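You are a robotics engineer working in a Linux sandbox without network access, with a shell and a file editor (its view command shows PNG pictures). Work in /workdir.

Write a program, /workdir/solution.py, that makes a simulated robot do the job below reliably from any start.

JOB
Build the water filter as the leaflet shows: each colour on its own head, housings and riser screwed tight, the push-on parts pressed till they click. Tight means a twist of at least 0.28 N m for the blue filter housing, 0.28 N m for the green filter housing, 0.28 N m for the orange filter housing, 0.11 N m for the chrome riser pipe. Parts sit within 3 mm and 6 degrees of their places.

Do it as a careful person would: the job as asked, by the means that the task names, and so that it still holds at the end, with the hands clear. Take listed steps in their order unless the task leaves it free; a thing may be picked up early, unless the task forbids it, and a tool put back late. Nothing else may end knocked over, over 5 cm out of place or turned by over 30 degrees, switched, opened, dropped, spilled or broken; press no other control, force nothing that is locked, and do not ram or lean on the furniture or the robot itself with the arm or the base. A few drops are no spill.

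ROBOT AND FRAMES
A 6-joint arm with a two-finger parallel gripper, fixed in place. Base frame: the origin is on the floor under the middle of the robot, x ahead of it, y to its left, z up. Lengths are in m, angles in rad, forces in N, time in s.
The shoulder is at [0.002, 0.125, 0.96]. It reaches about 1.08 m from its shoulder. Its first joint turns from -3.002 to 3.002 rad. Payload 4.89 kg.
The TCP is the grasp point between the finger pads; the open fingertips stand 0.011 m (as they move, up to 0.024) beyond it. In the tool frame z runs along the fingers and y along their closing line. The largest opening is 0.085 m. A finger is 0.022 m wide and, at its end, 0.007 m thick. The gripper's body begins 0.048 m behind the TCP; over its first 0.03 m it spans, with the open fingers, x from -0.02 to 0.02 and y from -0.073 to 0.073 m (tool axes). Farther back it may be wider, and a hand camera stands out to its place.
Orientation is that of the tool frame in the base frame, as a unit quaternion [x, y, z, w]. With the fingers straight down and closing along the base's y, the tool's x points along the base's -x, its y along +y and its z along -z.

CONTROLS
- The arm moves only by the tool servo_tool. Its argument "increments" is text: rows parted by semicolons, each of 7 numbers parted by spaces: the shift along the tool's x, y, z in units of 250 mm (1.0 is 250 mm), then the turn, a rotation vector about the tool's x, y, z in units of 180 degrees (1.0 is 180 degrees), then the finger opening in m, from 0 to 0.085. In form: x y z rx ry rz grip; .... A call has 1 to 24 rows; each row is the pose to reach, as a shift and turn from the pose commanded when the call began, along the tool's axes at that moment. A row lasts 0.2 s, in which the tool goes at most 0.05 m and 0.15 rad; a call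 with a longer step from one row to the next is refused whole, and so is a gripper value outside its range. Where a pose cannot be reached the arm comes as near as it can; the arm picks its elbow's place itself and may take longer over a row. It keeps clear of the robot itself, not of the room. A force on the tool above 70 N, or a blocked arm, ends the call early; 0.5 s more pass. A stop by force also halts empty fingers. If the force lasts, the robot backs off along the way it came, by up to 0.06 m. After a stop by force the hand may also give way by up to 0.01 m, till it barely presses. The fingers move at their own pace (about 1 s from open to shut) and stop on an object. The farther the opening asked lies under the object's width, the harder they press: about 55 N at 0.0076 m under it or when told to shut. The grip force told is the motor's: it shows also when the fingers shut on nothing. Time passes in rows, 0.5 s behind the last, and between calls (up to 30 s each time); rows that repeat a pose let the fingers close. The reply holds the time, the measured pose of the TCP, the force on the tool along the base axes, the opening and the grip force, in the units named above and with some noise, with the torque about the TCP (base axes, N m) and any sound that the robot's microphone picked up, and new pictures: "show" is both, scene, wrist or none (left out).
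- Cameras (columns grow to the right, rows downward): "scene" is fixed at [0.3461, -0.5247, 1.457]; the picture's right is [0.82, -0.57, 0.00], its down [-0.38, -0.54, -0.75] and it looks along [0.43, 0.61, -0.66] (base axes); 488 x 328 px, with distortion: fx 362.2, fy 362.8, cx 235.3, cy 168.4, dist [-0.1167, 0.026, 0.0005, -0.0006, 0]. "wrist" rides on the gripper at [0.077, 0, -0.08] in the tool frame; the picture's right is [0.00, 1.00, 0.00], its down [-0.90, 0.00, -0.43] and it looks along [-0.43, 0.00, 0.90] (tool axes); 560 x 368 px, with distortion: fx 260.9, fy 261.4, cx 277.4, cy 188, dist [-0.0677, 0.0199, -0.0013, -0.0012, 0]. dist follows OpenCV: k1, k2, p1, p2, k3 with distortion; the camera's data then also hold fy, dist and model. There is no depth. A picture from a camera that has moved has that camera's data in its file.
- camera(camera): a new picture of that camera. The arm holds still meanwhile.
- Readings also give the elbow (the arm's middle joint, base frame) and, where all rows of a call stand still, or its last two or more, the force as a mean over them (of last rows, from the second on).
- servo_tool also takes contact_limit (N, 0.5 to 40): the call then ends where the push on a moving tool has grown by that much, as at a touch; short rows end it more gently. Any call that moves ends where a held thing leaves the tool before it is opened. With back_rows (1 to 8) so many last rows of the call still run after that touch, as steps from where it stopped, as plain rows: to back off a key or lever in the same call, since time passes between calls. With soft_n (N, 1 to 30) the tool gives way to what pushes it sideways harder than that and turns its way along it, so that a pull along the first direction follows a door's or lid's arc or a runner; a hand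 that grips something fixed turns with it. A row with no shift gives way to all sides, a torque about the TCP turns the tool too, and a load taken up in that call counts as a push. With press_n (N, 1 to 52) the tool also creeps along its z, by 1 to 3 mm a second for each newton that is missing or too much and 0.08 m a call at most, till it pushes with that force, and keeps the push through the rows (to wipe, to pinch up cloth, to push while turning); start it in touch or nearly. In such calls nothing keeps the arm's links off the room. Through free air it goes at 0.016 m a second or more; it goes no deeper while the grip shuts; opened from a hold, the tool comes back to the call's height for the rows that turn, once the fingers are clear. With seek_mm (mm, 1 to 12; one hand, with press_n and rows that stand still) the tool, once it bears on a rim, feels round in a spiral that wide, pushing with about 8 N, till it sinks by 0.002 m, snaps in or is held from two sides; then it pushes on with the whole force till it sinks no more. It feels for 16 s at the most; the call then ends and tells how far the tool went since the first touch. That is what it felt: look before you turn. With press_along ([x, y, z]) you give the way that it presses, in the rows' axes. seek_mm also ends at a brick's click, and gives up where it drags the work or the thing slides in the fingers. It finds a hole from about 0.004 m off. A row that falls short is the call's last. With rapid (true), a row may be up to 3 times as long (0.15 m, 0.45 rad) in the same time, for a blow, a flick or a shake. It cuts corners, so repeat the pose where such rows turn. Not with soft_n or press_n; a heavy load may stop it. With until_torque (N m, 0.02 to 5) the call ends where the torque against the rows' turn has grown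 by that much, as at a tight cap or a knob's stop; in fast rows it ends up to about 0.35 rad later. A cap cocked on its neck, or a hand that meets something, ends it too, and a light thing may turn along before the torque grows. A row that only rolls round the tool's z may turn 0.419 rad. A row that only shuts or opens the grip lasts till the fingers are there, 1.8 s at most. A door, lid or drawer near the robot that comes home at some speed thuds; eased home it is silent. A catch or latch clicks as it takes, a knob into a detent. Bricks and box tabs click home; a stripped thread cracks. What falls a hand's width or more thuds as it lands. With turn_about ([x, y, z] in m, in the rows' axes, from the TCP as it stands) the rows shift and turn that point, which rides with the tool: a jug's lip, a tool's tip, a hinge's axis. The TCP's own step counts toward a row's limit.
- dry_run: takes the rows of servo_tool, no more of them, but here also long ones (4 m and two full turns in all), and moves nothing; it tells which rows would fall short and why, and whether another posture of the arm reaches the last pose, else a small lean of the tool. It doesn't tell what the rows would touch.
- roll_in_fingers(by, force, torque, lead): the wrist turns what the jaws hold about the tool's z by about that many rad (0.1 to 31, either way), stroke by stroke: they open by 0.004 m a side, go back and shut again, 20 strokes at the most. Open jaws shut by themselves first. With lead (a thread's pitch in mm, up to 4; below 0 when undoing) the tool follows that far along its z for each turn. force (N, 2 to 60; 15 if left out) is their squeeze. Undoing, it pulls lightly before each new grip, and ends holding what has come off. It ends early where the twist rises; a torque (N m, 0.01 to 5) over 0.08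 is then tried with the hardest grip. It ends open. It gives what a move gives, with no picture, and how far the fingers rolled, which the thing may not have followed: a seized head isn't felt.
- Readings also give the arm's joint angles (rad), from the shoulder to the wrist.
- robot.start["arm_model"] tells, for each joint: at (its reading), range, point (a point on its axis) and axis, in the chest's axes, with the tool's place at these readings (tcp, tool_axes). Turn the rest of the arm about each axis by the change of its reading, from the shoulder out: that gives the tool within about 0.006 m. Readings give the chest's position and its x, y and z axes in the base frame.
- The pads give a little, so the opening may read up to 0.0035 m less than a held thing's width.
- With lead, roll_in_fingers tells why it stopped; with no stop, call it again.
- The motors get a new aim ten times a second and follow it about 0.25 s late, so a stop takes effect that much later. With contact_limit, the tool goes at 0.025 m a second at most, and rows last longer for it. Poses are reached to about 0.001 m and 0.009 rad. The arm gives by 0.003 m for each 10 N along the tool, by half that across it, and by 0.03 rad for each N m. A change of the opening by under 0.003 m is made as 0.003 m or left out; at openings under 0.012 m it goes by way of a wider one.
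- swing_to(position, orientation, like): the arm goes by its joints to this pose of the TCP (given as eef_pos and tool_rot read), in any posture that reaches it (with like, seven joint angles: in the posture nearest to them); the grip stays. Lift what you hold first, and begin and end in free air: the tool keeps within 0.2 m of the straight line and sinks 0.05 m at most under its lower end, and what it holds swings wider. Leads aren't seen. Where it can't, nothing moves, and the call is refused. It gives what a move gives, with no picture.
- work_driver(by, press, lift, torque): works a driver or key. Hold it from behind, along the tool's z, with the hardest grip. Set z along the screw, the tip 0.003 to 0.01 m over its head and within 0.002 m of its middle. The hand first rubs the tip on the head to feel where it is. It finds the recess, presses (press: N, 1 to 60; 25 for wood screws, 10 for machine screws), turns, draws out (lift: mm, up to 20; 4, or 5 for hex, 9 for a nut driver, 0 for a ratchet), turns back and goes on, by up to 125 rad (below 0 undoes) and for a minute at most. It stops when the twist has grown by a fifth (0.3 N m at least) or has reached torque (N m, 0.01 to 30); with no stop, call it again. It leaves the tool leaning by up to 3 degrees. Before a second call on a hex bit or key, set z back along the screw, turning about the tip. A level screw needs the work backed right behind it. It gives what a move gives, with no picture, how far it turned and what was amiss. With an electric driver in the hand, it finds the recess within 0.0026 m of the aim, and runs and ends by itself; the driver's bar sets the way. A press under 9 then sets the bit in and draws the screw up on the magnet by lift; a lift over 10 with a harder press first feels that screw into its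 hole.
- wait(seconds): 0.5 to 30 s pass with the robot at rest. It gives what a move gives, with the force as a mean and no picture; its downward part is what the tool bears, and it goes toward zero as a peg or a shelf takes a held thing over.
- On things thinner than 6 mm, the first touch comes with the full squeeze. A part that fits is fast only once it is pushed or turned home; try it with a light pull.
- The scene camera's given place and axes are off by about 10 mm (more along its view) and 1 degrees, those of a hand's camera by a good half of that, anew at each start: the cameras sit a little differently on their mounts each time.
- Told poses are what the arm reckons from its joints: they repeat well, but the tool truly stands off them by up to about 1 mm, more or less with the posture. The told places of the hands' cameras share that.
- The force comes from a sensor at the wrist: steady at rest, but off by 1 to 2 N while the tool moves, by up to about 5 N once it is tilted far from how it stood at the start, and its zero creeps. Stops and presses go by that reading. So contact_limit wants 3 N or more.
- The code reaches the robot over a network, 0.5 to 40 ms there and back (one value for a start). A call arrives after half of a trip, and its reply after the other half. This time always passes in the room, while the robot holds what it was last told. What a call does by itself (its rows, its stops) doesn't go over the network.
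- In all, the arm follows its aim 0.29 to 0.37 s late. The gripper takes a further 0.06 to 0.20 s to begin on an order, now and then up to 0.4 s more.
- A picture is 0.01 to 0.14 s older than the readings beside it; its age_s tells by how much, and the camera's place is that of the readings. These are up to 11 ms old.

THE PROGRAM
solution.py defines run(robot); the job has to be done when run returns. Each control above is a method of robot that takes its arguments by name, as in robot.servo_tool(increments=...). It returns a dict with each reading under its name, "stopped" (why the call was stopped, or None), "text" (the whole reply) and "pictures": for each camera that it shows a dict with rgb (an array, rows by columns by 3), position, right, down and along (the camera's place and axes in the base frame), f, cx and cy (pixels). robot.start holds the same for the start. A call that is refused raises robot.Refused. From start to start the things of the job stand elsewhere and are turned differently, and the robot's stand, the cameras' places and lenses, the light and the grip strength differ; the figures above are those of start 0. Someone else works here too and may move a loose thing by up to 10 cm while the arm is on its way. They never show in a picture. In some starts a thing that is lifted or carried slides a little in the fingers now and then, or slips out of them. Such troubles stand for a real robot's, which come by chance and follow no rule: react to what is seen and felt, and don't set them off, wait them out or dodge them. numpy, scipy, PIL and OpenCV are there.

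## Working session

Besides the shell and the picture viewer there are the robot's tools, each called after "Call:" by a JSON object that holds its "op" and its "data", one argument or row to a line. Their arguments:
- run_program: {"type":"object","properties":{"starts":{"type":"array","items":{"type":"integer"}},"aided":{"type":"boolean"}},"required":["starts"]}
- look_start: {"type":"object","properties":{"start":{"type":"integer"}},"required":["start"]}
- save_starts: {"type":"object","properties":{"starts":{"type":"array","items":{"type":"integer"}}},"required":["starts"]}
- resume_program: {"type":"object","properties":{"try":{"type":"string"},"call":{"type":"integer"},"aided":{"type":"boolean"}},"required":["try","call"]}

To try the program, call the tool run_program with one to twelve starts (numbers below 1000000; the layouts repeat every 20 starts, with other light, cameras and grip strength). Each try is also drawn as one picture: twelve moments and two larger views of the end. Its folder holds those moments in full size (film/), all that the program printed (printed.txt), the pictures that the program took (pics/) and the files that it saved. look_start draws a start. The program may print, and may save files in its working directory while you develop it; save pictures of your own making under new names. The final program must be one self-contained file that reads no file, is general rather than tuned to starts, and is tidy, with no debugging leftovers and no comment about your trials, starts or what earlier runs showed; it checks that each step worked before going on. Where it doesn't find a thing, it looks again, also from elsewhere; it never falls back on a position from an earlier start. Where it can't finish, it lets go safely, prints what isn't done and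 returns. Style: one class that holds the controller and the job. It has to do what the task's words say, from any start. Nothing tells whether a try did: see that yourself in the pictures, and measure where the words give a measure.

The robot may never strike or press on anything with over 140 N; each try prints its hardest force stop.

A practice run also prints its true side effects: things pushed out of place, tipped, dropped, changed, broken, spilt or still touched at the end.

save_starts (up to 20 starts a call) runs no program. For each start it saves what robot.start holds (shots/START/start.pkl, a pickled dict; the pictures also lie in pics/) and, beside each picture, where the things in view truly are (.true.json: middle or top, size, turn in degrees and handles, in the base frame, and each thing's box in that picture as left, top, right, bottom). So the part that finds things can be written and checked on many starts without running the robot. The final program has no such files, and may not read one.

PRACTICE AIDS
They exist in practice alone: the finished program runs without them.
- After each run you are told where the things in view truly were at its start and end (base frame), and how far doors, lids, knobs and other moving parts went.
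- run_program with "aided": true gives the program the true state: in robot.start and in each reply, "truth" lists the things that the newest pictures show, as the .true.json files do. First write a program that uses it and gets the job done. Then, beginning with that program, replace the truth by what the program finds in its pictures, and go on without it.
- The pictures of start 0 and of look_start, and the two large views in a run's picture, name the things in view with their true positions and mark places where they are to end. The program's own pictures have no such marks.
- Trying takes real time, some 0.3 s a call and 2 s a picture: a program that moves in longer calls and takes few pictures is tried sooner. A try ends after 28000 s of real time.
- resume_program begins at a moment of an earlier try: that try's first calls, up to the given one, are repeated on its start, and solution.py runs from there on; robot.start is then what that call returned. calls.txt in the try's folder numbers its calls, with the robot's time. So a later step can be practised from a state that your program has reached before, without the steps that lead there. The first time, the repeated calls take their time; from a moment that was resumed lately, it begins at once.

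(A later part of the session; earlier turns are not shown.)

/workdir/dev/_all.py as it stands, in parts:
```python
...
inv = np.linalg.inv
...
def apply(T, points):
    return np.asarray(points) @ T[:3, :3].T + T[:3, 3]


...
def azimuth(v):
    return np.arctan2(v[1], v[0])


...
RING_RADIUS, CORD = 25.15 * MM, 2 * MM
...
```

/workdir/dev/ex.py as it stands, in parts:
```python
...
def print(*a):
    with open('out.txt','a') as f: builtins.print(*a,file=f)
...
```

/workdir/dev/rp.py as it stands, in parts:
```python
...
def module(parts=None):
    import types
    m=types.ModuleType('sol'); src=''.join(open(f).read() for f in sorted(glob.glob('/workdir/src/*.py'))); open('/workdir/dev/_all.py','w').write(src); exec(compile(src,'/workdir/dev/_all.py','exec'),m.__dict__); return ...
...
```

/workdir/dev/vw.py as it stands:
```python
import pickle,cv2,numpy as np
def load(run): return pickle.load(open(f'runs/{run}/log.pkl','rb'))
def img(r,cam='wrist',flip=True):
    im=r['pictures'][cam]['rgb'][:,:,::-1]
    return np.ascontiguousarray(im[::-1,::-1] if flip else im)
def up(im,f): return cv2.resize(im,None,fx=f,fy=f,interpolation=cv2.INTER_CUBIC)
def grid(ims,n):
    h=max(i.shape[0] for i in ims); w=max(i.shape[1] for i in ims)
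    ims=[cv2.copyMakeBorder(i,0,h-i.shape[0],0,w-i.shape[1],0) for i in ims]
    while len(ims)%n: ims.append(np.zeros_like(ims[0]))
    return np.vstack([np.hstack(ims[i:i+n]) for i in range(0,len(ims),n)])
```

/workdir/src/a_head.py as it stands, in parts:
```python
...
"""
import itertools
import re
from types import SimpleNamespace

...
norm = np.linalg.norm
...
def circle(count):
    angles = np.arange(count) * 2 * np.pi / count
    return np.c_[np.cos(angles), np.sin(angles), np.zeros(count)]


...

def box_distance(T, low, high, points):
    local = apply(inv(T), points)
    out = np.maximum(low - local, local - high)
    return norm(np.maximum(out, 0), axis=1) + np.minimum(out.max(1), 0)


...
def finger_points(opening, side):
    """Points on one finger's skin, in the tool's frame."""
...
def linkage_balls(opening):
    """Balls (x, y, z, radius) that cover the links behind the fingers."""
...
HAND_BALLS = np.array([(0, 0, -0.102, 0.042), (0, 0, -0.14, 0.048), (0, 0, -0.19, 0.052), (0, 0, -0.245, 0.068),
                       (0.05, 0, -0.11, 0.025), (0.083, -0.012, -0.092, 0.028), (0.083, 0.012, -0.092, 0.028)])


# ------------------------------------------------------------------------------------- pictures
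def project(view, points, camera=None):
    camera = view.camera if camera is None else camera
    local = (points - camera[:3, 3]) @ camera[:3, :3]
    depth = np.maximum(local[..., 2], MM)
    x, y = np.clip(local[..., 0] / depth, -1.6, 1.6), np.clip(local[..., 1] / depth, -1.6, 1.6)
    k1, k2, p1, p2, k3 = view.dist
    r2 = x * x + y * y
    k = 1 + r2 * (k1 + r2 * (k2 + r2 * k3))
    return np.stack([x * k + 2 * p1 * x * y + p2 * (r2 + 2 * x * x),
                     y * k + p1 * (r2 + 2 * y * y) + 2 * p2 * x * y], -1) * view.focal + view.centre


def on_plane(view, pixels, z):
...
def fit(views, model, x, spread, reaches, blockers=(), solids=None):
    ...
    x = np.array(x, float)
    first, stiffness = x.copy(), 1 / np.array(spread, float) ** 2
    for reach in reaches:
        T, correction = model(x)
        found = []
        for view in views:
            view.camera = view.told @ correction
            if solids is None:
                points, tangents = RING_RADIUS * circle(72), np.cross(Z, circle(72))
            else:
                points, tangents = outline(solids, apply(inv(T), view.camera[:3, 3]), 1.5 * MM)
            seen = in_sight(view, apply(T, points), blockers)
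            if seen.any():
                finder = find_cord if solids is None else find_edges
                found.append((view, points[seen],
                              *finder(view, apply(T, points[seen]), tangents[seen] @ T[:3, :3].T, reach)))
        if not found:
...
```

```bash
cd /workdir && for r in 019_start1 020_start1 021_start1 022_start1; do echo "=== $r"; sed -n '/^def run/,$p' runs/$r/solution.py | tail -70; done; cat runs/021_start1/solution.py | head -60
```

```text
=== 019_start1
def run(robot):
    x=X(robot,1); off=offset(x)
    def st(tag,p): x.say(tag); v=x.look(tag); t=x.near('ring',p); print('      ',np.array(t['centre'])+off,t['tilt']); return v
    for k in range(3):
        G=app(x.B,np.array([(-.092,-.009,.074)[k],.016,0])); x.grip=.064
        x.move([*x.T[:2,3],.86]); x.move([*G[:2],.85],down()); v=st('see',G); P=ringfit([v],pose(G+.011*Z))
        yaw=np.arctan2(P[1,2],P[0,2]); yaw=(yaw+np.pi/2)%np.pi-np.pi/2
        R=down(yaw); L=turn(P[:3,2],Z); R0=L.T@R; t=(tip(.054)-.003)
        g=P[:3,3]-t*R0[:,2]; x.fine(g+.02*Z,R0); x.fine(g,R0); x.g(.05,3); st('grip',G)
        H=np.linalg.inv(pose(P[:3,3],L.T))@x.T
        track(x,[pose([*G[:2],P[2,3]])@H]); st('level',G)
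        for h in (.008,.005,.003,.002):
            x.move((pose(G+h*Z)@H)[:3,3],R,contact_limit=15); st('h %.1f %.1f'%(h*1000,1000*(x.T[2,3]-G[2]-tip(.054))),G)
            if x.r['stopped']: break
        x.g(.064,2); x.move([*G[:2],.84]); v=st('see',G); ringfit([v],pose(G+.002*Z))
=== 020_start1
def run(robot):
    x=X(robot,1); off=offset(x); x.r=robot.wait(seconds=.5)
    def st(tag,p,name='ring'): x.say(tag); v=x.look(tag); t=x.near(name,p); print('      ',t and np.array(t['centre'])+off,t and t['tilt']); return v
    for k in (2,):
        G=app(x.B,np.array([(-.092,-.009,.074)[k],.016,0])); x.grip=.064
        x.move([*x.T[:2,3],.86]); x.move([*G[:2],.85],down()); v=st('see',G); P=ringfit([v],pose(G+.011*Z))
        yaw=np.arctan2(P[1,2],P[0,2]); yaw=(yaw+np.pi/2)%np.pi-np.pi/2
        R=down(yaw); L=turn(P[:3,2],Z); R0=L.T@R; t=(tip(.054)-.003)
        g=P[:3,3]-t*R0[:,2]; x.fine(g+.02*Z,R0); x.fine(g,R0); x.g(.046,3); st('grip',G)
        H=np.linalg.inv(pose(P[:3,3],L.T))@x.T
        track(x,[pose([*G[:2],P[2,3]])@H]); st('level',G)
        for h in (.008,.005,.003,.002):
            x.move((pose(G+h*Z)@H)[:3,3],R,contact_limit=20); st('h %.1f %.1f'%(h*1000,1000*(x.T[2,3]-G[2]-tip(.054))),G)
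            if x.r['stopped']: break
        x.g(.064,2); x.move([*G[:2],.84]); v=st('see',G); ringfit([v],pose(G+.002*Z))
    # cartridge
    p=np.array([.577,.548,.736])+off
    H=x.pick('cart',p,.736+.078-.022,.035,0.0,.06)
    G=app(x.B,np.array([-.009,.016,.015]))
    H=x.hover('cart',H,G,.02); x.move(x.T[:3,3]-.006*Z,contact_limit=8); x.say('near')
    x.probe(H,G,24); st('in',G,'carbon'); x.g(.06,2); x.by(.08*Z); st('left',G,'carbon')
    # riser
    p=np.array([.735,-.087,.736])+off
    x.grip=.04; x.move([*x.T[:2,3],1.02]); x.move([*p[:2],1.02],down()); v=x.look('r')
    g=np.r_[p[:2],.736+.130-.04+tip(.016)]; x.fine(g+.05*Z,down()); x.fine(g,down()); x.g(0,3); x.say('grip'); H=np.linalg.inv(x.T)@pose(p)
    x.by(.03*Z,step=.01); st('lift',p,'riser'); x.move([*x.T[:2,3],1.02])
    G=app(x.B,np.array([.132,-.004,0.])); q=G-down()@H[:3,3]; x.move([*q[:2],1.02]); x.fine(q+.02*Z,down()); st('hover',G,'riser')
    x.probe(H,G,20,fmax=12); st('on',G,'riser')
    x.call('roll_in_fingers',by=12.0,force=15,torque=.16,lead=1.5); x.say('roll'); st('rolled',G,'riser')
=== 021_start1
def run(robot):
    x=X(robot,1); off=offset(x); x.r=robot.wait(seconds=.5)
    def st(tag,p,name='ring'): x.say(tag); v=x.look(tag); t=x.near(name,p); print('      ',t and np.array(t['centre'])+off,t and (t['tilt'],t['yaw']),x.near('base')); return v
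    G=app(x.B,np.array([.132,-.004,0.]))
    for i in range(3):
        x.call('roll_in_fingers',by=12.0,force=15,torque=.16,lead=1.5); st('rolled',G,'riser')
        if x.r['fingers rolled']<11: break
    print([k for k in x.r])
    x.grip=.04; x.by(.08*Z); x.move([*x.T[:2,3],1.04])
    p=np.array([.704,.411,.736])+off
    H=x.pick('hous',p,.736+.105-.024,.054,0.0,.08)
    G=app(x.B,np.array([-.009,.016,.0]))
    x.move([*x.T[:2,3],1.04]); q=G-down()@H[:3,3]; x.move([*q[:2],1.04]); x.fine(q+.105*Z,down()); v=st('hover',G,'green')
    P=x.locate('hous',x.T@H,[v],prior=(.002,.002,.0005,.003,.003,1e-4)); H=np.linalg.inv(x.T)@P; q=G-down()@H[:3,3]
    x.fine(q+.1*Z,down()); x.move(q+.02*Z,down(),contact_limit=6); st('down',G,'green'); x.fine(q+.02*Z,down())
    x.probe(H,G,20,fmax=12); st('on',G,'green')
    for i in range(4):
        x.call('roll_in_fingers',by=12.0,force=25,torque=.4,lead=2); st('rolled',G,'green')
        if x.r['fingers rolled']<11: break
=== 022_start1
def run(robot):
    x=X(robot,1); off=offset(x); x.r=robot.wait(seconds=.5); x.B[:2,3]+=[-.0005,.0005]
    def st(tag,p,name='ring'): x.say(tag); v=x.look(tag); t=x.near(name,p); print('      ',t and np.array(t['centre'])+off,t and (t['tilt'],t['yaw']),x.near('base')); return v
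    def press(n,G,name,**kw):
        x.rel([np.zeros(6)]*6,press_n=n,press_along=list(x.T[:3,:3].T@-Z),**kw); st('press %d'%n,G,name); return 'heard' in x.r['text']
    x.grip=.07; x.by(.08*Z); go(x,pose([*x.T[:2,3],1.0],down()))
    p=np.array([.649,-.182,.736])+off
    H=x.pick('cap',p,.736+.003,.018,0.0,.035)
    G=np.array([.695,.160,.822-.0565+.105])+off
    H=x.hover('cap',H,G+[.002,.001,0],.014); x.by(-.013*Z,contact_limit=4); st('touch',G,'cap')
    press(12,G,'cap',seek_mm=4) or press(25,G,'cap') or press(40,G,'cap')
    x.g(.035,2); x.by(.06*Z); st('left',G,'cap')
    for name,kind,c,s,ymid,w,seat,h in (('chrome swivel spout','spout',(0,-.0235,.036),.022,0,.025,(.132,-.004,.118),.012),('grey inlet elbow','elbow',(0,-.0075,.015),.0225,-.00775,.0345,(-.133,-.034,0),.0105)):
        P=lying(x,1,name,kind,c); print(P)
        u=P[:3,0]*np.sign(P[2,0]); a=P[:3,2]; th=np.radians(45)
        z=-(np.cos(th)*u+np.sin(th)*a); ex=np.sin(th)*u-np.cos(th)*a; R=np.c_[ex,np.cross(z,ex),z]
        corner=app(P,np.array([0,ymid,s])); corner[2]=.736+.002+abs(R[2,1])*(w/2+.012)
        g=corner+.011*ex-tip(w)*z
        x.grip=w+.016; go(x,pose([*x.T[:2,3],1.02],x.T[:3,:3])); go(x,pose([*(g-.05*z)[:2],1.02],R)); go(x,pose(g-.05*z,R)); st('pre',g,kind)
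        x.fine(g-.02*z,R); x.move(g,R,contact_limit=6); x.say('down'); x.g(0,3); st('grip',g,kind); H=np.linalg.inv(x.T)@P
        x.by(.03*Z,step=.01); go(x,pose([*x.T[:2,3],1.02],R)); st('lift',g,kind)
        G=x.B@pose(seat); T=G@np.linalg.inv(H); print(T)
        go(x,pose([*T[:2,3],1.02],T[:3,:3])); x.say('over'); go(x,pose(T[:3,3]+(h+.03)*Z,T[:3,:3]),contact_limit=8); x.fine(T[:3,3]+(h+.005)*Z,T[:3,:3]); st('hover',g,kind); x.robot.camera(camera='scene')
        x.by(-(h+.004)*Z,contact_limit=4); st('touch',g,kind); print('left',(x.T@H)[:3,3]-G[:3,3])
        press(12,g,kind,seek_mm=4) or press(25,g,kind) or press(40,g,kind); print('left',(x.T@H)[:3,3]-G[:3,3])
        x.g(w+.016,2); x.by(-.05*x.T[:3,2]); st('left',g,kind)
import sys; sys.path.insert(0,'/workdir/dev')
from ex import *
def run(robot):
    x=X(robot,1); off=offset(x); x.r=robot.wait(seconds=.5)
    def st(tag,p,name='ring'): x.say(tag); v=x.look(tag); t=x.near(name,p); print('      ',t and np.array(t['centre'])+off,t and (t['tilt'],t['yaw']),x.near('base')); return v
    G=app(x.B,np.array([.132,-.004,0.]))
    for i in range(3):
        x.call('roll_in_fingers',by=12.0,force=15,torque=.16,lead=1.5); st('rolled',G,'riser')
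        if x.r['fingers rolled']<11: break
    print([k for k in x.r])
    x.grip=.04; x.by(.08*Z); x.move([*x.T[:2,3],1.04])
    p=np.array([.704,.411,.736])+off
    H=x.pick('hous',p,.736+.105-.024,.054,0.0,.08)
    G=app(x.B,np.array([-.009,.016,.0]))
    x.move([*x.T[:2,3],1.04]); q=G-down()@H[:3,3]; x.move([*q[:2],1.04]); x.fine(q+.105*Z,down()); v=st('hover',G,'green')
    P=x.locate('hous',x.T@H,[v],prior=(.002,.002,.0005,.003,.003,1e-4)); H=np.linalg.inv(x.T)@P; q=G-down()@H[:3,3]
    x.fine(q+.1*Z,down()); x.move(q+.02*Z,down(),contact_limit=6); st('down',G,'green'); x.fine(q+.02*Z,down())
    x.probe(H,G,20,fmax=12); st('on',G,'green')
    for i in range(4):
        x.call('roll_in_fingers',by=12.0,force=25,torque=.4,lead=2); st('rolled',G,'green')
        if x.r['fingers rolled']<11: break
```

```bash
cd /workdir && cut -c1-210 runs/020_start1/out.txt | head -70; cut -c1-250 runs/021_start1/out.txt | head -40
```

```text
see t 195.4 [0.6962, 0.0771, 0.8502] F [-0.3, -0.1, 0.3] M [0.01, -0.03, 0.0] w 0.0639 0.0 | 
       [0.6954 0.0771 0.773 ] 8
   ringfit [694.9  77.7 773.4] [-0.114 -0.018  0.993] tilt 6.7 inl 1.00
grip t 204.8 [0.6935, 0.0761, 0.7913] F [0.7, -3.0, 2.1] M [-0.04, -0.03, -0.02] w 0.0536 35.3 | mean force: [0.79, -2.38, 1.73]
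       [0.6954 0.0771 0.773 ] 8
level t 206.3 [0.6958, 0.0763, 0.7916] F [-0.4, -3.6, 1.8] M [-0.01, -0.06, -0.08] w 0.0536 35.4 | 
       [0.6954 0.0771 0.773 ] 2
h 8.0 9.2 t 207.4 [0.696, 0.0764, 0.7915] F [-2.7, -0.6, 10.9] M [0.0, -0.06, -0.06] w 0.0536 35.1 | 
       [0.6954 0.0771 0.773 ] 2
h 5.0 4.3 t 208.5 [0.6964, 0.0761, 0.7866] F [-3.3, -1.5, 15.2] M [0.0, 0.02, -0.01] w 0.0536 35.3 | 
       [0.6964 0.0771 0.768 ] 2
h 3.0 0.8 t 209.6 [0.6966, 0.0759, 0.7831] F [-3.3, -1.4, 15.4] M [0.02, 0.12, 0.01] w 0.0536 35.5 | 
       [0.6964 0.0771 0.765 ] 2
h 2.0 0.7 t 210.7 [0.6966, 0.0759, 0.783] F [-1.2, -1.5, 17.7] M [-0.02, 0.18, 0.03] w 0.0536 35.8 | 
       [0.6964 0.0771 0.765 ] 2
see t 213.8 [0.6948, 0.0775, 0.8318] F [-0.1, -0.5, -0.5] M [0.07, -0.01, -0.01] w 0.0644 0.1 | 
       [0.6964 0.0771 0.765 ] 2
   ringfit [695.2  77.2 768.2] [-0.109 -0.039  0.993] tilt 6.7 inl 0.60
fit cart [ 0.3218  0.3449  0.2759 -0.0001 -0.0011 -0.    ] 0.25 0.55
down t 226.4 [0.5768, 0.5497, 0.8148] F [0.3, -0.3, 0.7] M [0.05, 0.05, 0.02] w 0.0604 0.1 | 
grip t 228.5 [0.5769, 0.5497, 0.815] F [0.2, -0.1, 0.7] M [0.05, 0.04, 0.01] w 0.0343 45.5 | mean force: [0.25, -0.28, 0.7]
lift t 231.8 [0.5763, 0.5493, 1.0004] F [0.1, -0.1, -0.7] M [0.03, 0.01, -0.01] w 0.0343 45.8 | 
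fit cart [ 0.0032  1.4396  0.3504 -0.9135  2.6398  0.    ] 0.26 0.68
hover t 243.5 [0.6954, 0.1591, 0.8755] F [0.0, -0.5, -0.1] M [0.09, 0.01, 0.01] w 0.0343 45.8 | 
near t 244.6 [0.6954, 0.1591, 0.8692] F [0.0, 0.0, 0.3] M [-0.02, 0.01, -0.02] w 0.0343 45.7 | 
    [ 0.4  0.5 12.9] [ 0.   0.1 -0.3]  
    [ 0.4  0.5 11.6] [ 0.1  0.3 -0.3]  
    [ 0.5  0.5 10.5] [ 0.   0.  -0.8]  
    [ 0.5  0.5 10.5] [-0.2 -0.1 -0.7]  
    [0.4 0.3 9.5] [-0.1  0.   0.1]  
    [0.4 0.3 9. ] [-0.1  0.2  1.5]  
    [0.4 0.5 8.2] [-0.1  0.1  3.2]  
    [0.5 0.5 7.8] [-0.3  0.1  4. ]  
    [0.5 0.5 7.3] [0.  0.2 4.3]  
    [-0.   0.   6.4] [-0.4 -0.7  5. ]  
    [0.1 0.1 6.2] [-0.6 -0.5  6.1]  
    [0.1 0.1 6. ] [-0.9 -0.4  7.8]  
    [0.1 0.1 5.6] [-1.2 -0.2  9.8]  
    [0.1 0.1 5.5] [-1.5 -0.4 10.5]  
    [0.3 0.2 4.9] [-1.8 -0.3 12. ]  
    [0.4 0.2 4.5] [-2.1 -0.4 14.1]  
    [0.4 0.2 4.4] [-2.3 -0.5 14.9]  
    [ 0.3 -0.1  4.2] [-3.1 -0.7 16.3]  
    [ 0.2 -0.2  0.5] [-0.8 -0.9 11.5]  
EXTRA t 268.2 [0.6951, 0.1588, 0.8557] F [-0.8, -0.9, 11.8] M [-0.02, 0.2, -0.01] w 0.0343 45.6 | mean force: [-1.07, -0.79, 11.95] / heard: snap
    [ 0.2 -0.1  0.2] [-2.3 -0.4 11.8]  
    [ 0.2 -0.1  0.2] [-0.6 -1.  14.2]  
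    [ 0.3 -0.1  0.2] [-1.  -1.2 16.4]  
    [ 0.3 -0.1  0.2] [-1.  -0.2 17.6]  
    [ 0.5 -0.1  0.1] [-2.2  0.4 19.5]  
in t 274.5 [0.6954, 0.1587, 0.8553] F [-2.2, 0.4, 19.8] M [-0.13, 0.15, 0.04] w 0.0343 46.0 | mean force: [-2.49, -1.15, 21.09]
       [0.6954 0.1601 0.816 ] 0
left t 277.8 [0.6945, 0.1591, 0.9253] F [0.3, -0.2, -0.2] M [0.04, 0.05, -0.03] w 0.06 0.2 | 
       [0.6954 0.1601 0.816 ] 0
grip t 292.6 [0.7348, -0.0853, 0.8516] F [0.1, -0.5, -0.1] M [0.0, 0.03, 0.0] w 0.016 45.8 | mean force: [0.15, -0.44, -0.16]
lift t 294.2 [0.7344, -0.0852, 0.8813] F [0.6, -0.3, -1.0] M [0.07, 0.1, -0.01] w 0.016 45.8 | 
       [ 0.7344 -0.0849  0.831 ] 1
hover t 301.9 [0.6757, 0.0198, 0.8975] F [0.3, 0.0, -0.5] M [-0.01, 0.04, 0.02] w 0.016 45.8 | 
       [0.6754 0.0211 0.847 ] 0
    [-0.8 -0.6 18.7] [ 0.2  0.  -0.1]  
    [-0.8 -0.6 18.4] [ 0.1 -0.3 -0.1]  
    [-0.9 -0.5 17.1] [-0.2 -0.6  0. ]  
    [-0.8 -0.7 15.8] [ 0.1 -0.6  0. ]  
    [-0.9 -0.7 14.6] [ 0.1 -0.4 -0.1]  
    [-0.9 -0.7 14.6] [-0.1 -0.3 -0.1]  
    [-0.8 -0.6 13.4] [-0.1 -0.3 -0.1]  
    [-1.  -0.6 12.1] [-0.2  0.1 -0.3]  
    [-0.9 -0.7 11. ] [-0.2  0.1  0. ]  
    [-0.8 -0.5  9.5] [ 0.2 -0.2 -0.2]  
    [-0.8 -0.5  9.3] [0.  0.1 0. ]  
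rolled t 415.6 [0.6752, 0.018, 0.8782] F [0.6, -0.2, 0.4] M [0.05, 0.1, 0.01] w 0.0245 0.2 | mean force: [0.52, -0.1, 0.25] / fingers rolled: 6.667 / strokes: 5 / stopped: the twist at the wrist rose to the torque asked for
       [0.6754 0.0191 0.827 ] (0, -85.0) {'centre': [0.68, 0.15, 0.759], 'yaw': -90.0, 'tilt': 0, 'foot_top_z': [0.73, 0.789]}
['stopped', 'text', 'clock', 'eef_pos', 'tool_rot', 'force', 'mean force', 'moment', 'opening', 'finger_force', 'joint angles', 'elbow', 'chest position', 'chest axes', 'fingers rolled', 'strokes', 'truth', 'pictures']
fit hous [-0.429   0.1005  0.0742 -0.0016  0.0001 -0.    ] 0.23 0.61
down t 429.4 [0.7031, 0.4123, 0.8456] F [0.4, -0.2, 0.7] M [0.03, 0.07, -0.01] w 0.0804 0.1 | stopped in row 2: the force on the tool changed by as much as was asked; the commanded pose now lies on the row's line, as far along as the tool got
grip t 431.4 [0.7031, 0.4122, 0.8459] F [0.5, -0.1, 0.7] M [0.0, 0.08, -0.01] w 0.0529 43.9 | mean force: [0.48, -0.16, 0.63]
lift t 434.5 [0.7029, 0.412, 1.0007] F [0.7, -0.3, -0.6] M [0.06, 0.09, -0.01] w 0.0529 45.0 | 
hover t 442.0 [0.6951, 0.1608, 0.9765] F [0.3, -0.1, 0.0] M [0.03, 0.04, 0.02] w 0.0529 45.0 | 
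       [0.6954 0.1621 0.924 ] (1, -81.0) {'centre': [0.68, 0.15, 0.759], 'yaw': -90.0, 'tilt': 0, 'foot_top_z': [0.73, 0.789]}
fit hous [ 0.5169  0.7704  0.7538 -4.5579 -0.0517 -0.    ] 0.29 0.61
down t 450.3 [0.6934, 0.1594, 0.8917] F [0.8, 0.1, 0.3] M [0.01, 0.14, 0.01] w 0.0529 44.5 | 
       [0.6934 0.1601 0.839 ] (1, -81.0) {'centre': [0.68, 0.15, 0.759], 'yaw': -90.0, 'tilt': 0, 'foot_top_z': [0.73, 0.789]}
    [ 0.1  0.1 18.8] [-0.2 -0.2  0.2]  
    [ 0.3 -0.  17.3] [-0.2 -0.1  0. ]  
    [ 0.4 -0.  16.9] [-0.2 -0.2 -0.2]  
    [ 0.3 -0.2 15.6] [-0.2  0.1  0.1]  
    [ 0.6  0.4 14.4] [ 0.  -0.4 -0.1]  
    [ 0.7  0.4 14. ] [ 0.  -0.1  0. ]  
    [ 0.5 -0.  12.7] [0.2 0.  0. ]  
    [ 0.3 -0.1 11.6] [-0.1 -0.2 -0.1]  
    [ 0.3 -0.1 11.2] [-0.2 -0.1 -0.1]  
    [ 0.6  0.2 10.2] [-0.6 -1.   1.1]  
    [ 0.6  0.2 10.2] [-0.6 -0.5  3.7]  
    [ 0.6  0.2 10.2] [-1.1 -0.6  5.6]  
    [ 0.7  0.2 10.2] [-1.6 -0.8  7.7]  
    [ 0.7  0.2 10.2] [-2.1 -0.7  9.8]  
    [ 0.7  0.2 10.2] [-2.6 -0.7 12. ]  
    [ 0.7  0.2 10.1] [-3.1 -1.  14. ]  
on t 471.3 [0.695, 0.1594, 0.881] F [-2.5, -1.0, 13.8] M [0.21, 0.18, 0.02] w 0.0529 44.5 | mean force: [-2.49, -0.8, 13.9]
       [0.6954 0.1601 0.828 ] (0, -82.0) {'centre': [0.68, 0.15, 0.759], 'yaw': -90.0, 'tilt': 0, 'foot_top_z': [0.73, 0.789]}
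rolled t 515.0 [0.6957, 0.1597, 0.8777] F [0.5, -0.1, 0.4] M [0.0, 0.1, 0.0] w 0.0656 0.1 | mean force: [0.81, -0.25, -0.75] / fingers rolled: 12.008 / strokes: 5
       [0.6954 0.1601 0.823 ] (0, -49.0) {'centre': [0.68, 0.15, 0.759], 'yaw': -90.0, 'tilt': 0, 'foot_top_z': [0.73, 0.789]}
rolled t 539.2 [0.6957, 0.1597, 0.8783] F [0.3, 0.0, 0.2] M [0.02, 0.06, 0.0] w 0.0665 0.0 | mean force: [0.2, 0.28, 0.25] / fingers rolled: 0.663 / strokes: 2 / stopped: the twist at the wrist rose to the torque asked for
       [0.6944 0.1611 0.822 ] (0, -90.0) {'centre': [0.679, 0.151, 0.759], 'yaw': -90.0, 'tilt': 0, 'foot_top_z': [0.73, 0.789]}
```

```bash
cd /workdir && cut -c1-260 runs/022_start1/out.txt | head -60; for r in 016_start0 017_start0 018_start1; do echo "=== $r"; cat runs/$r/solution.py | tail -32; done
```

```text
fit cap [-0.3274  0.6297 -0.1341  0.     -0.0002  0.    ] 0.32 0.75
down t 555.9 [0.6485, -0.1793, 0.7645] F [0.4, 0.3, 0.7] M [-0.04, 0.07, 0.0] w 0.0352 0.0 | 
grip t 557.8 [0.6485, -0.1793, 0.7646] F [0.3, 0.0, 0.8] M [0.02, 0.06, 0.0] w 0.018 45.7 | mean force: [0.26, 0.13, 0.75]
lift t 561.3 [0.6483, -0.1791, 1.0006] F [0.5, -0.3, 0.1] M [0.03, 0.09, -0.01] w 0.018 46.5 | 
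fit cap [-0.0496  1.9793 -0.3675  0.0599  0.0316  0.    ] 0.43 0.53
hover t 572.3 [0.6965, 0.1611, 0.9137] F [0.5, -0.1, 0.4] M [0.0, 0.1, -0.01] w 0.018 46.0 | 
touch t 573.7 [0.6959, 0.1608, 0.9038] F [0.1, -0.5, 0.2] M [-0.01, 0.05, 0.01] w 0.018 46.1 | stopped in row 2: the force on the tool changed by as much as was asked; the commanded pose now lies on the row's line, as far along as the tool got
       [0.6954 0.1621 0.884 ] (0, -89.0) {'centre': [0.679, 0.151, 0.759], 'yaw': -90.0, 'tilt': 0, 'foot_top_z': [0.73, 0.789]}
press 12 t 579.4 [0.6942, 0.1595, 0.9001] F [2.1, -0.1, 0.7] M [0.05, 0.02, -0.02] w 0.018 45.9 | mean force: [-0.86, -1.18, 7.38] / the tool went since the first touch: [-0.0015, -0.0006, 0.0001] / stopped in row 6: it sank and bears again, or is held from tw
       [0.6944 0.1611 0.88  ] (1, -89.0) {'centre': [0.679, 0.151, 0.759], 'yaw': -90.0, 'tilt': 0, 'foot_top_z': [0.73, 0.789]}
press 25 t 581.2 [0.6947, 0.1594, 0.8988] F [-1.7, -1.0, 25.7] M [0.05, 0.15, -0.03] w 0.018 46.4 | mean force: [-0.5, -0.24, 19.81] / heard: snap
       [0.6944 0.1611 0.879 ] (1, -89.0) {'centre': [0.679, 0.151, 0.759], 'yaw': -90.0, 'tilt': 0, 'foot_top_z': [0.73, 0.789]}
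left t 584.8 [0.6935, 0.1588, 0.9469] F [0.8, 0.2, 0.1] M [0.0, 0.11, -0.01] w 0.0348 0.1 | 
       [0.6944 0.1611 0.879 ] (0, -89.0) {'centre': [0.679, 0.151, 0.759], 'yaw': -90.0, 'tilt': 0, 'foot_top_z': [0.73, 0.789]}
[[-0.0563  0.5971  0.8002  0.6632]
 [ 0.1296 -0.7903  0.5988 -0.1463]
 [ 0.99    0.1374 -0.0329  0.7491]
 [ 0.      0.      0.      1.    ]]
pre t 590.8 [0.713, -0.0986, 0.7988] F [0.2, -1.0, -0.2] M [0.11, 0.0, -0.11] w 0.0408 0.2 | 
       [ 0.6784 -0.1059  0.746 ] (90, 126.0) {'centre': [0.679, 0.151, 0.759], 'yaw': -90.0, 'tilt': 0, 'foot_top_z': [0.73, 0.789]}
down t 596.7 [0.6868, -0.1233, 0.7655] F [0.3, -0.4, 0.1] M [0.09, -0.02, -0.03] w 0.0408 0.0 | 
grip t 598.5 [0.6868, -0.1232, 0.7656] F [0.1, -0.1, 0.4] M [0.07, -0.01, -0.02] w 0.0248 45.6 | mean force: [0.21, -0.33, 0.24]
       [ 0.6774 -0.1029  0.745 ] (90, 126.0) {'centre': [0.679, 0.151, 0.759], 'yaw': -90.0, 'tilt': 0, 'foot_top_z': [0.73, 0.789]}
lift t 602.0 [0.6871, -0.1234, 1.0207] F [0.4, -0.7, -0.8] M [0.08, 0.02, -0.07] w 0.0248 46.0 | 
       [ 0.6774 -0.1029  1.    ] (90, 124.0) {'centre': [0.679, 0.151, 0.759], 'yaw': -90.0, 'tilt': 0, 'foot_top_z': [0.73, 0.789]}
[[ 0.004  -1.      0.0036  0.6734]
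 [-0.7058 -0.0002  0.7084  0.0016]
 [-0.7084 -0.0054 -0.7058  0.912 ]
 [ 0.      0.      0.      1.    ]]
over t 605.9 [0.6739, 0.0019, 1.0196] F [0.4, 0.0, 1.2] M [-0.18, 0.1, 0.05] w 0.0248 46.1 | 
hover t 611.5 [0.6734, 0.0016, 0.9287] F [-0.3, 0.5, 1.5] M [-0.27, 0.06, 0.02] w 0.0248 45.5 | 
       [0.6494 0.0201 0.934 ] (2, -90.0) {'centre': [0.679, 0.151, 0.759], 'yaw': -90.0, 'tilt': 0, 'foot_top_z': [0.73, 0.789]}
touch t 612.8 [0.6745, 0.0009, 0.9217] F [-0.2, 0.0, 0.6] M [-0.13, 0.05, 0.0] w 0.0248 45.2 | stopped in row 2: the force on the tool changed by as much as was asked; the commanded pose now lies on the row's line, as far along as the tool got
       [0.6504 0.0201 0.927 ] (1, -90.0) {'centre': [0.679, 0.151, 0.759], 'yaw': -90.0, 'tilt': 0, 'foot_top_z': [0.73, 0.789]}
left [ 0.0011 -0.0008  0.0097]
press 12 t 631.1 [0.6733, 0.0011, 0.912] F [3.8, -12.6, 5.0] M [-0.34, -0.02, -0.04] w 0.0248 45.8 | mean force: [1.68, 0.13, 8.41] / the tool went since the first touch: [-0.001, 0.0007, -0.0006]
       [0.6504 0.0231 0.917 ] (1, -95.0) {'centre': [0.679, 0.15, 0.759], 'yaw': -90.0, 'tilt': 0, 'foot_top_z': [0.73, 0.789]}
press 25 t 633.0 [0.6738, 0.0006, 0.9107] F [2.7, -10.3, 21.9] M [0.02, 0.05, 0.03] w 0.0248 45.8 | mean force: [2.35, -10.68, 20.06] / heard: snap
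       [0.6514 0.0221 0.916 ] (0, -95.0) {'centre': [0.679, 0.15, 0.759], 'yaw': -90.0, 'tilt': 0, 'foot_top_z': [0.73, 0.789]}
left [ 0.0021  0.0003 -0.0004]
left t 636.5 [0.6692, -0.0301, 0.9363] F [0.4, 0.6, 1.7] M [-0.25, 0.14, 0.07] w 0.0411 0.0 | 
       [0.6514 0.0211 0.916 ] (0, -95.0) {'centre': [0.679, 0.15, 0.759], 'yaw': -90.0, 'tilt': 0, 'foot_top_z': [0.73, 0.789]}
[[ 0.1079 -0.7292 -0.6757  0.7717]
 [-0.0912  0.6695 -0.7372 -0.2171]
 [ 0.99    0.1411  0.0057  0.7458]
 [ 0.      0.      0.      1.    ]]
pre t 647.9 [0.7384, -0.2767, 0.8014] F [0.5, 0.5, 2.1] M [-0.24, 0.22, 0.0] w 0.0503 0.0 | 
       [ 0.7674 -0.2339  0.745 ] (90, -44.0) {'centre': [0.679, 0.15, 0.759], 'yaw': -90.0, 'tilt': 0, 'foot_top_z': [0.73, 0.789]}
down t 651.7 [0.757, -0.2513, 0.7705] F [0.6, 1.2, 3.0] M [-0.19, 0.22, 0.05] w 0.0503 0.0 | stopped in row 2: the force on the tool changed by as much as was asked; the commanded pose now lies on the row's line, as far along as the tool got
grip t 653.5 [0.7566, -0.2517, 0.7707] F [-0.7, 1.4, 4.8] M [-0.18, 0.19, 0.03] w 0.0284 46.0 | mean force: [-0.54, 1.2, 4.23]
       [ 0.7684 -0.2349  0.745 ] (91, -45.0) {'centre': [0.679, 0.15, 0.759], 'yaw': -90.0, 'tilt': 0, 'foot_top_z': [0.73, 0.789]}
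lift t 657.0 [0.7572, -0.2521, 1.0202] F [0.5, 0.2, 1.4] M [-0.14, 0.19, 0.01] w 0.0284 46.0 | 
       [ 0.7684 -0.2349  0.994 ] (91, -44.0) {'centre': [0.679, 0.15, 0.759], 'yaw': -90.0, 'tilt': 0, 'foot_top_z': [0.73, 0.789]}
[[ 0.0067 -0.9999 -0.0096  0.636 ]
 [-0.7095 -0.0115  0.7046  0.2583]
 [-0.7047  0.0021 -0.7095  0.7977]
 [ 0.      0.      0.      1.    ]]
over t 665.0 [0.6352, 0.2576, 1.0191] F [0.4, -0.2, 1.8] M [-0.19, 0.1, 0.08] w 0.0284 45.7 | 
hover t 677.4 [0.6359, 0.2582, 0.8125] F [0.1, 0.1, 1.5] M [-0.18, 0.09, 0.04] w 0.0284 46.1 | 
       [0.6334 0.2851 0.793 ] (2, -91.0) {'centre': [0.679, 0.15, 0.759], 'yaw': -90.0, 'tilt': 0, 'foot_top_z': [0.73, 0.789]}
=== 016_start0
import sys; sys.path.insert(0,'/workdir/dev')
from ex import *
from which import which
V=[(2.3,7,1,18,12),(5,0,5,0,12),(3.5,8,3.5,8,12),(3,9,3,15,9)]
def run(robot):
    S=which(robot); x=X(robot,S); off=offset(x)
    rings=sorted([t['centre'] for t in x.tr if 'ring' in t['name']],key=lambda c:-c[1])
    for k,c in enumerate(rings):
        h1,a1,h2,a2,d=v=V[(S+k)%4]; print('==',v)
        x.grip=.064; x.move([*x.T[:2,3],.95]); x.move([*c[:2],.95],down()); x.move([*c[:2],.82]); x.look()
        c=np.array(x.near('ring',c)['centre']); p=c+off
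        def st(tag): x.say(tag); x.look(tag); t=x.near('ring',p); print('      ',np.round(1000*(np.array(t['centre'])-c)),t['tilt'])
        x.fine(np.r_[p[:2],.743+tip(.054)],down()); x.g(.05,3); st('grip')
        H=np.linalg.inv(pose(p))@x.T
        at=lambda d,h,a:pose(p+[-d/1000,0,h/1000],rv([0,-np.radians(a),0]))@H
        track(x,[at(0,h1,a1)]); st('up'); track(x,[at(d,h2,a2)]); st('side'); x.g(.064,2); x.by(.04*Z); st('away')
=== 017_start0
import sys; sys.path.insert(0,'/workdir/dev')
from ex import *
from which import which
V=[(0,4,0),(10,3,0),(0,4,10),(10,3,8)]
def run(robot):
    S=which(robot); x=X(robot,S); off=offset(x)
    rings=sorted([t['centre'] for t in x.tr if 'ring' in t['name']],key=lambda c:-c[1])
    for k,c in enumerate(rings):
        ln,s,droop=v=V[(S+k)%4]; print('==',v)
        x.grip=.064; x.move([*x.T[:2,3],.95]); x.move([*c[:2],.95],down()); x.move([*c[:2],.82]); v=x.look()
        c=np.array(x.near('ring',c)['centre']); print('   true',c+off); p=ringfit([v],pose(c+off),prior=(.01,.01,.0003,.01,.01,.01))[:3,3]
        def st(tag,p): x.say(tag); v=x.look(tag); t=x.near('ring',p); print('      ',np.array(t['centre'])+off,t['tilt']); return v
        x.fine(np.r_[p[:2],.743+tip(.054)],down()); x.g(.05,3)
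        H=np.linalg.inv(pose(p))@x.T
        at=lambda d,h,a:pose(p+[-d/1000,0,h/1000],rv([0,-np.radians(a),0]))@H
        track(x,[at(0,3.3,9),at(11,3,14)]); x.g(.064,2); x.by(.04*Z); v1=x.look()
        x.grip=.03; x.move([p[0]+.01,p[1],.82],down(-np.pi/2)); v2=st('away',p)
        P=ringfit([v1,v2],pose(p+[-.011,0,0],rv([0,-.43,0])))
        n=P[:3,2]; e=Z-n*n[2]; e/=np.linalg.norm(e); q=P[:3,3]+.0239*e
        h=np.r_[e[:2],0]/np.linalg.norm(e[:2]); th=-np.radians(ln)
        z=-np.sin(th)*h-np.cos(th)*Z; y=np.cos(th)*h-np.sin(th)*Z; R=np.c_[np.cross(y,z),y,z]
        g=q+(s/1000-tip(.005))*z; x.grip=.015; x.fine(g-.015*z,R); x.move(g,R,contact_limit=4); x.say('down'); x.g(0,2); st('grip',p)
        H=np.linalg.inv(x.T)@P; x.by(.03*Z,step=.01); v=st('lift',p); P=ringfit([v],x.T@H); H=np.linalg.inv(x.T)@P
        G=app(x.B,np.array([(-.092,-.009,.074)[k],.016,.015]))
        Rr=rv(np.cross(h,Z)*np.radians(droop)); R=Rr@turn(P[:3,2],Z)@x.T[:3,:3]
        x.move([*x.T[:2,3],.92]); x.move([*G[:2],.92],R)
        low=min((R@(np.array([a,b,tip(.005)])-H[:3,3]))[2] for a in(-.011,.011) for b in(-.0026,-.0096))
        g=G-R@H[:3,3]+(.0007-low)*Z; x.fine(g+.02*Z,R); v=st('hover',G); ringfit([v],x.T@H); print('   G',G,low)
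        x.fine(g,R); st('place',G); x.g(.012,2); st('open',G); x.by(.03*Z); v=st('away',G)
=== 018_start1
import sys; sys.path.insert(0,'/workdir/dev')
from ex import *
def run(robot):
    x=X(robot,1); off=offset(x)
    def st(tag,p): x.say(tag); v=x.look(tag); t=x.near('ring',p); print('      ',np.array(t['centre'])+off,t['tilt']); return v
    for k in range(3):
        G=app(x.B,np.array([(-.092,-.009,.074)[k],.016,0])); w=(.048,.049,.048)[k]; x.grip=w
        x.move([*x.T[:2,3],.86]); x.move([*G[:2],.86],down()); v=st('see',G); P=ringfit([v],pose(G+.011*Z))
        yaw=np.arctan2(P[1,2],P[0,2])+np.pi/2*(k<2); yaw=(yaw+np.pi/2)%np.pi-np.pi/2
        R=down(yaw); x.fine(G+(.020+tip(w))*Z,R)
        for h in (.014,.011,.008,.005,.003,.002):
            x.move(G+(h+tip(w))*Z,R,contact_limit=25); st('h %.1f %.1f'%(h*1000,1000*(x.T[2,3]-G[2]-tip(w))),G)
            if x.r['stopped']: break
        x.move([*G[:2],.84]); v=st('see',G)
```

```bash
cd /workdir && cat > dev/t7.py <<'E'
import sys; sys.path.insert(0,'/workdir/dev')
from rp import *
S=module()
for s in range(20):
    run=[r for r in glob.glob('/workdir/runs/02[345]_start%d'%s)][0]
    L=pickle.load(open(run+'/log.pkl','rb'))
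    seen={}
    for n,k,r in L:
        for t in r.get('truth') or []:
            if 'leaf' in t['name'] or 'tray' in t['name'] or 'knob' in t['name']: seen[t['name']]=t
    d=pickle.load(open(f'/workdir/dev/sv/{s}.pkl','rb')); B=d['base']
    trays,poses=pickle.load(open(f'/workdir/dev/sv/f{s}.pkl','rb'))
    loc=lambda p:(1000*S.apply(S.inv(B),p))[:2].round()
    print(s,B[:2,3].round(2),round(np.degrees(S.azimuth(B[:3,1]))),[(n[:8],loc(t['centre']),t['yaw']) for n,t in seen.items() if 'leaf' in n],[(n[:4],loc(T[:3,3]),round(np.degrees(S.azimuth((S.inv(B)@T)[:3,0])))) for n,T in trays.items()])
print(list(seen.values())[:2])
print(d['start']['arm_model'])
E
python dev/t7.py
```

```text
0 [0.8 0.2] -4 [] [('fitt', array([314., -20.]), 4), ('hous', array([-346.,  -86.]), 6)]
1 [0.68 0.15] 0 [] [('fitt', array([307., -23.]), 1), ('hous', array([-332.,  -42.]), 8)]
2 [0.73 0.25] 0 [] [('fitt', array([304., -38.]), 0), ('hous', array([-336.,  -36.]), 170)]
3 [0.82 0.21] 3 [] [('fitt', array([316., -84.]), 2), ('hous', array([-336.,  -56.]), 6)]
4 [0.68 0.04] -4 [] [('fitt', array([298.,   4.]), 4), ('hous', array([-356.,  -44.]), 0)]
5 [0.85 0.05] 2 [] [('fitt', array([313., -52.]), 1), ('hous', array([-326.,  -36.]), 2)]
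6 [0.71 0.21] -6 [] [('fitt', array([321., -15.]), 6), ('hous', array([-334.,  -94.]), 0)]
7 [0.66 0.26] -4 [] [('fitt', array([319., -28.]), 4), ('hous', array([-320.,  -82.]), 4)]
8 [0.7  0.05] -2 [] [('fitt', array([310., -25.]), 2), ('hous', array([-308.,  -50.]), 2)]
9 [0.83 0.26] 1 [] [('fitt', array([317., -73.]), -1), ('hous', array([-324., -112.]), 4)]
10 [0.76 0.09] 13 [] [('fitt', array([ 283., -119.]), -13), ('hous', array([-352.,    0.]), 2)]
11 [0.7 0.1] 5 [] [('fitt', array([311., -56.]), -8), ('hous', array([-334.,  -76.]), 0)]
12 [0.82 0.15] -14 [] [('fitt', array([312.,  17.]), 13), ('hous', array([-304., -190.]), 4)]
13 [0.71 0.13] -4 [] [('fitt', array([301., -44.]), 4), ('hous', array([-336., -106.]), 178)]
14 [0.69 0.19] 0 [] [('fitt', array([302., -27.]), 1), ('hous', array([-326.,  -42.]), 0)]
15 [0.81 0.04] 2 [] [('fitt', array([304., -77.]), 0), ('hous', array([-336.,  -54.]), 176)]
16 [0.77 0.1 ] -11 [] [('fitt', array([316.,   3.]), 11), ('hous', array([-298., -142.]), 14)]
17 [0.77 0.16] -1 [] [('fitt', array([324., -48.]), 1), ('hous', array([-294.,  -72.]), 2)]
18 [0.75 0.09] -12 [] [('fitt', array([292.,  78.]), 12), ('hous', array([-310.,  -52.]), 12)]
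19 [0.7  0.05] 8 [] [('fitt', array([303., -81.]), -8), ('hous', array([-338.,    4.]), 170)]
[]
{'at': [-0.13666, 0.03787, 0.0, 1.89438, 1.93295, 1.57027, -0.13631], 'range': [[-2.96706, 2.96706], [-1.65806, 1.95477], [0.0, 0.0], [0.03491, 2.86234], [-1.15192, 4.76475], [-2.96706, 2.96706], [-3.05433, 3.05433]], 'point': [[0.06, 0.0, 0.0], [0.0788, 0.1367, 0.0], [0.0788, 0.1367, 0.0], [0.0769, 0.0047, 0.4247], [0.4402, -0.0452, 0.2861], [0.4574, 0.0806, 0.2861], [0.5566, 0.067, 0.1861]], 'axis': [[0.0, 0.0, 1.0], [0.1362, 0.9907, 0.0], [0.0, 0.0, 0.0], [0.1362, 0.9907, 0.0], [-0.1362, -0.9907, 0.0], [-0.9907, 0.1362, -0.0006], [0.0007, 0.0004, -1.0]], 'slides': [False, False, False, False, False, False, False], 'tcp': [0.5567, 0.0671, 0.0441], 'tool_axes': [[-1.0, 0.0003, -0.0007], [0.0002, 1.0, 0.0004], [0.0007, 0.0004, -1.0]]}
```

```bash
cd /workdir && grep -l -i leaf shots/*/pics/*.json | head; python - <<'E'
import json,glob,pickle
for s in range(20):
    for f in glob.glob(f'shots/{s}/pics/*true.json'):
        d=json.load(open(f))
        d=d if isinstance(d,list) else d.get('things',d)
        for t in d:
            if 'leaf' in t['name'] or 'tray' in t['name']: print(s,f[-20:],t)
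for r in glob.glob('runs/005_start*/log.pkl'):
    L=pickle.load(open(r,'rb')); seen={}
    for n,rr in L:
        for t in rr.get('truth') or []:
            if 'leaf' in t['name']: seen[t['name']]=t
    print(r,seen)
E
python - <<'E'
import cv2,numpy as np
ims=[cv2.imread(f'/workdir/shots/{s}/pics/000_scene.png') for s in (0,3,5,9,10,12,16,18,19)]
ims=[cv2.resize(i,(488,328)) for i in ims]
cv2.imwrite('/workdir/v/sc.png',np.vstack([np.hstack(ims[i:i+3]) for i in (0,3,6)]))
E
```

```text
runs/005_start4/log.pkl {}
runs/005_start1/log.pkl {}
runs/005_start7/log.pkl {}
runs/005_start9/log.pkl {}
runs/005_start6/log.pkl {}
runs/005_start8/log.pkl {}
runs/005_start5/log.pkl {}
runs/005_start3/log.pkl {}
runs/005_start2/log.pkl {}
runs/005_start0/log.pkl {}
```

View /workdir/v/sc.png

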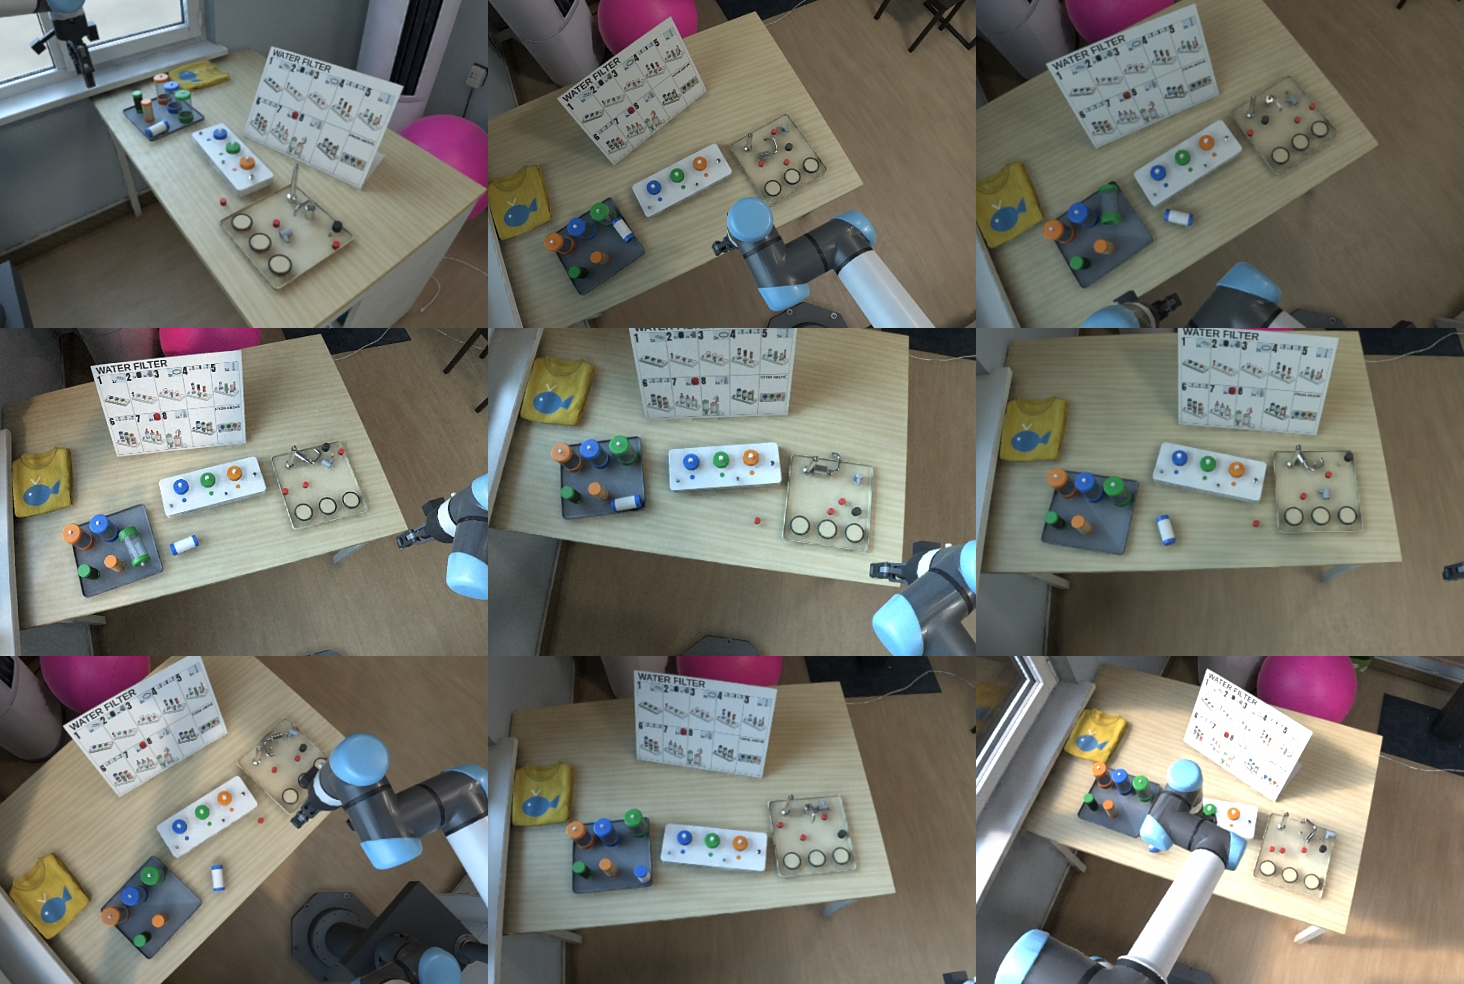

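```bash
cd /workdir && df -h . | tail -1 && du -sh runs && grep -h "left" runs/016_start0/out.txt runs/017_start0/out.txt | head -2 | cut -c1-400; python - <<'E'
import re
a=open('src/a_head.py').read()
a=a.replace('''def box_distance(T, low, high, points):
    local = apply(inv(T), points)
    out = np.maximum(low - local, local - high)
    return norm(np.maximum(out, 0), axis=1) + np.minimum(out.max(1), 0)
''','''def box(T, low, high):
    """A box between two corners in the frame T: its middle, its three axes and its half sizes."""
    return np.vstack([apply(T, np.add(low, high) / 2), T[:3, :3].T, np.subtract(high, low) / 2])


def box_distance(boxes, points):
    """Each point's distance from the nearest box, below zero inside."""
    axes = boxes[:, 1:4]
    local = (points @ axes.reshape(-1, 3).T).reshape(len(points), -1, 3) - np.einsum("bik,bk->bi", axes, boxes[:, 0])
    out = abs(local) - boxes[:, 4]
    return (norm(np.maximum(out, 0), axis=2) + np.minimum(out.max(2), 0)).min(1)
''')
a=a.replace('''(0.05, 0, -0.11, 0.025), (0.083, -0.012, -0.092, 0.028), (0.083, 0.012, -0.092, 0.028)])
''','''(0.05, 0, -0.11, 0.025), (0.083, -0.012, -0.092, 0.028), (0.083, 0.012, -0.092, 0.028)])


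def as_balls(points):
    return np.c_[points, np.zeros(len(points))]


def moved(T, balls):
    return np.c_[apply(T, balls[:, :3]), balls[:, 3]]


@functools.lru_cache(maxsize=None)
def hand_balls(opening):
    fingers = as_balls(np.vstack([finger_points(opening, side) for side in (-1, 1)]))
    return np.vstack([fingers, linkage_balls(opening), HAND_BALLS])
''')
a=a.replace("import itertools\nimport re\n","import functools\nimport itertools\n")
a=a.replace("points, tangents = RING_RADIUS * circle(72), np.cross(Z, circle(72))","points, tangents = RING_RADIUS * circle(72) + CORD * Z, np.cross(Z, circle(72))")
open('src/a_head.py','w').write(a)
E
```

```text
/dev/vda        252G  2.8G   79G   4% /
1.3G	runs
up t 31.4 [0.6807, -0.1091, 0.7685] F [0.3, -0.3, 0.0] M [-0.02, 0.06, 0.0] w 0.0495 0.5 | stopped in row 4: the held thing left the tool; the commanded pose is now the measured one
```

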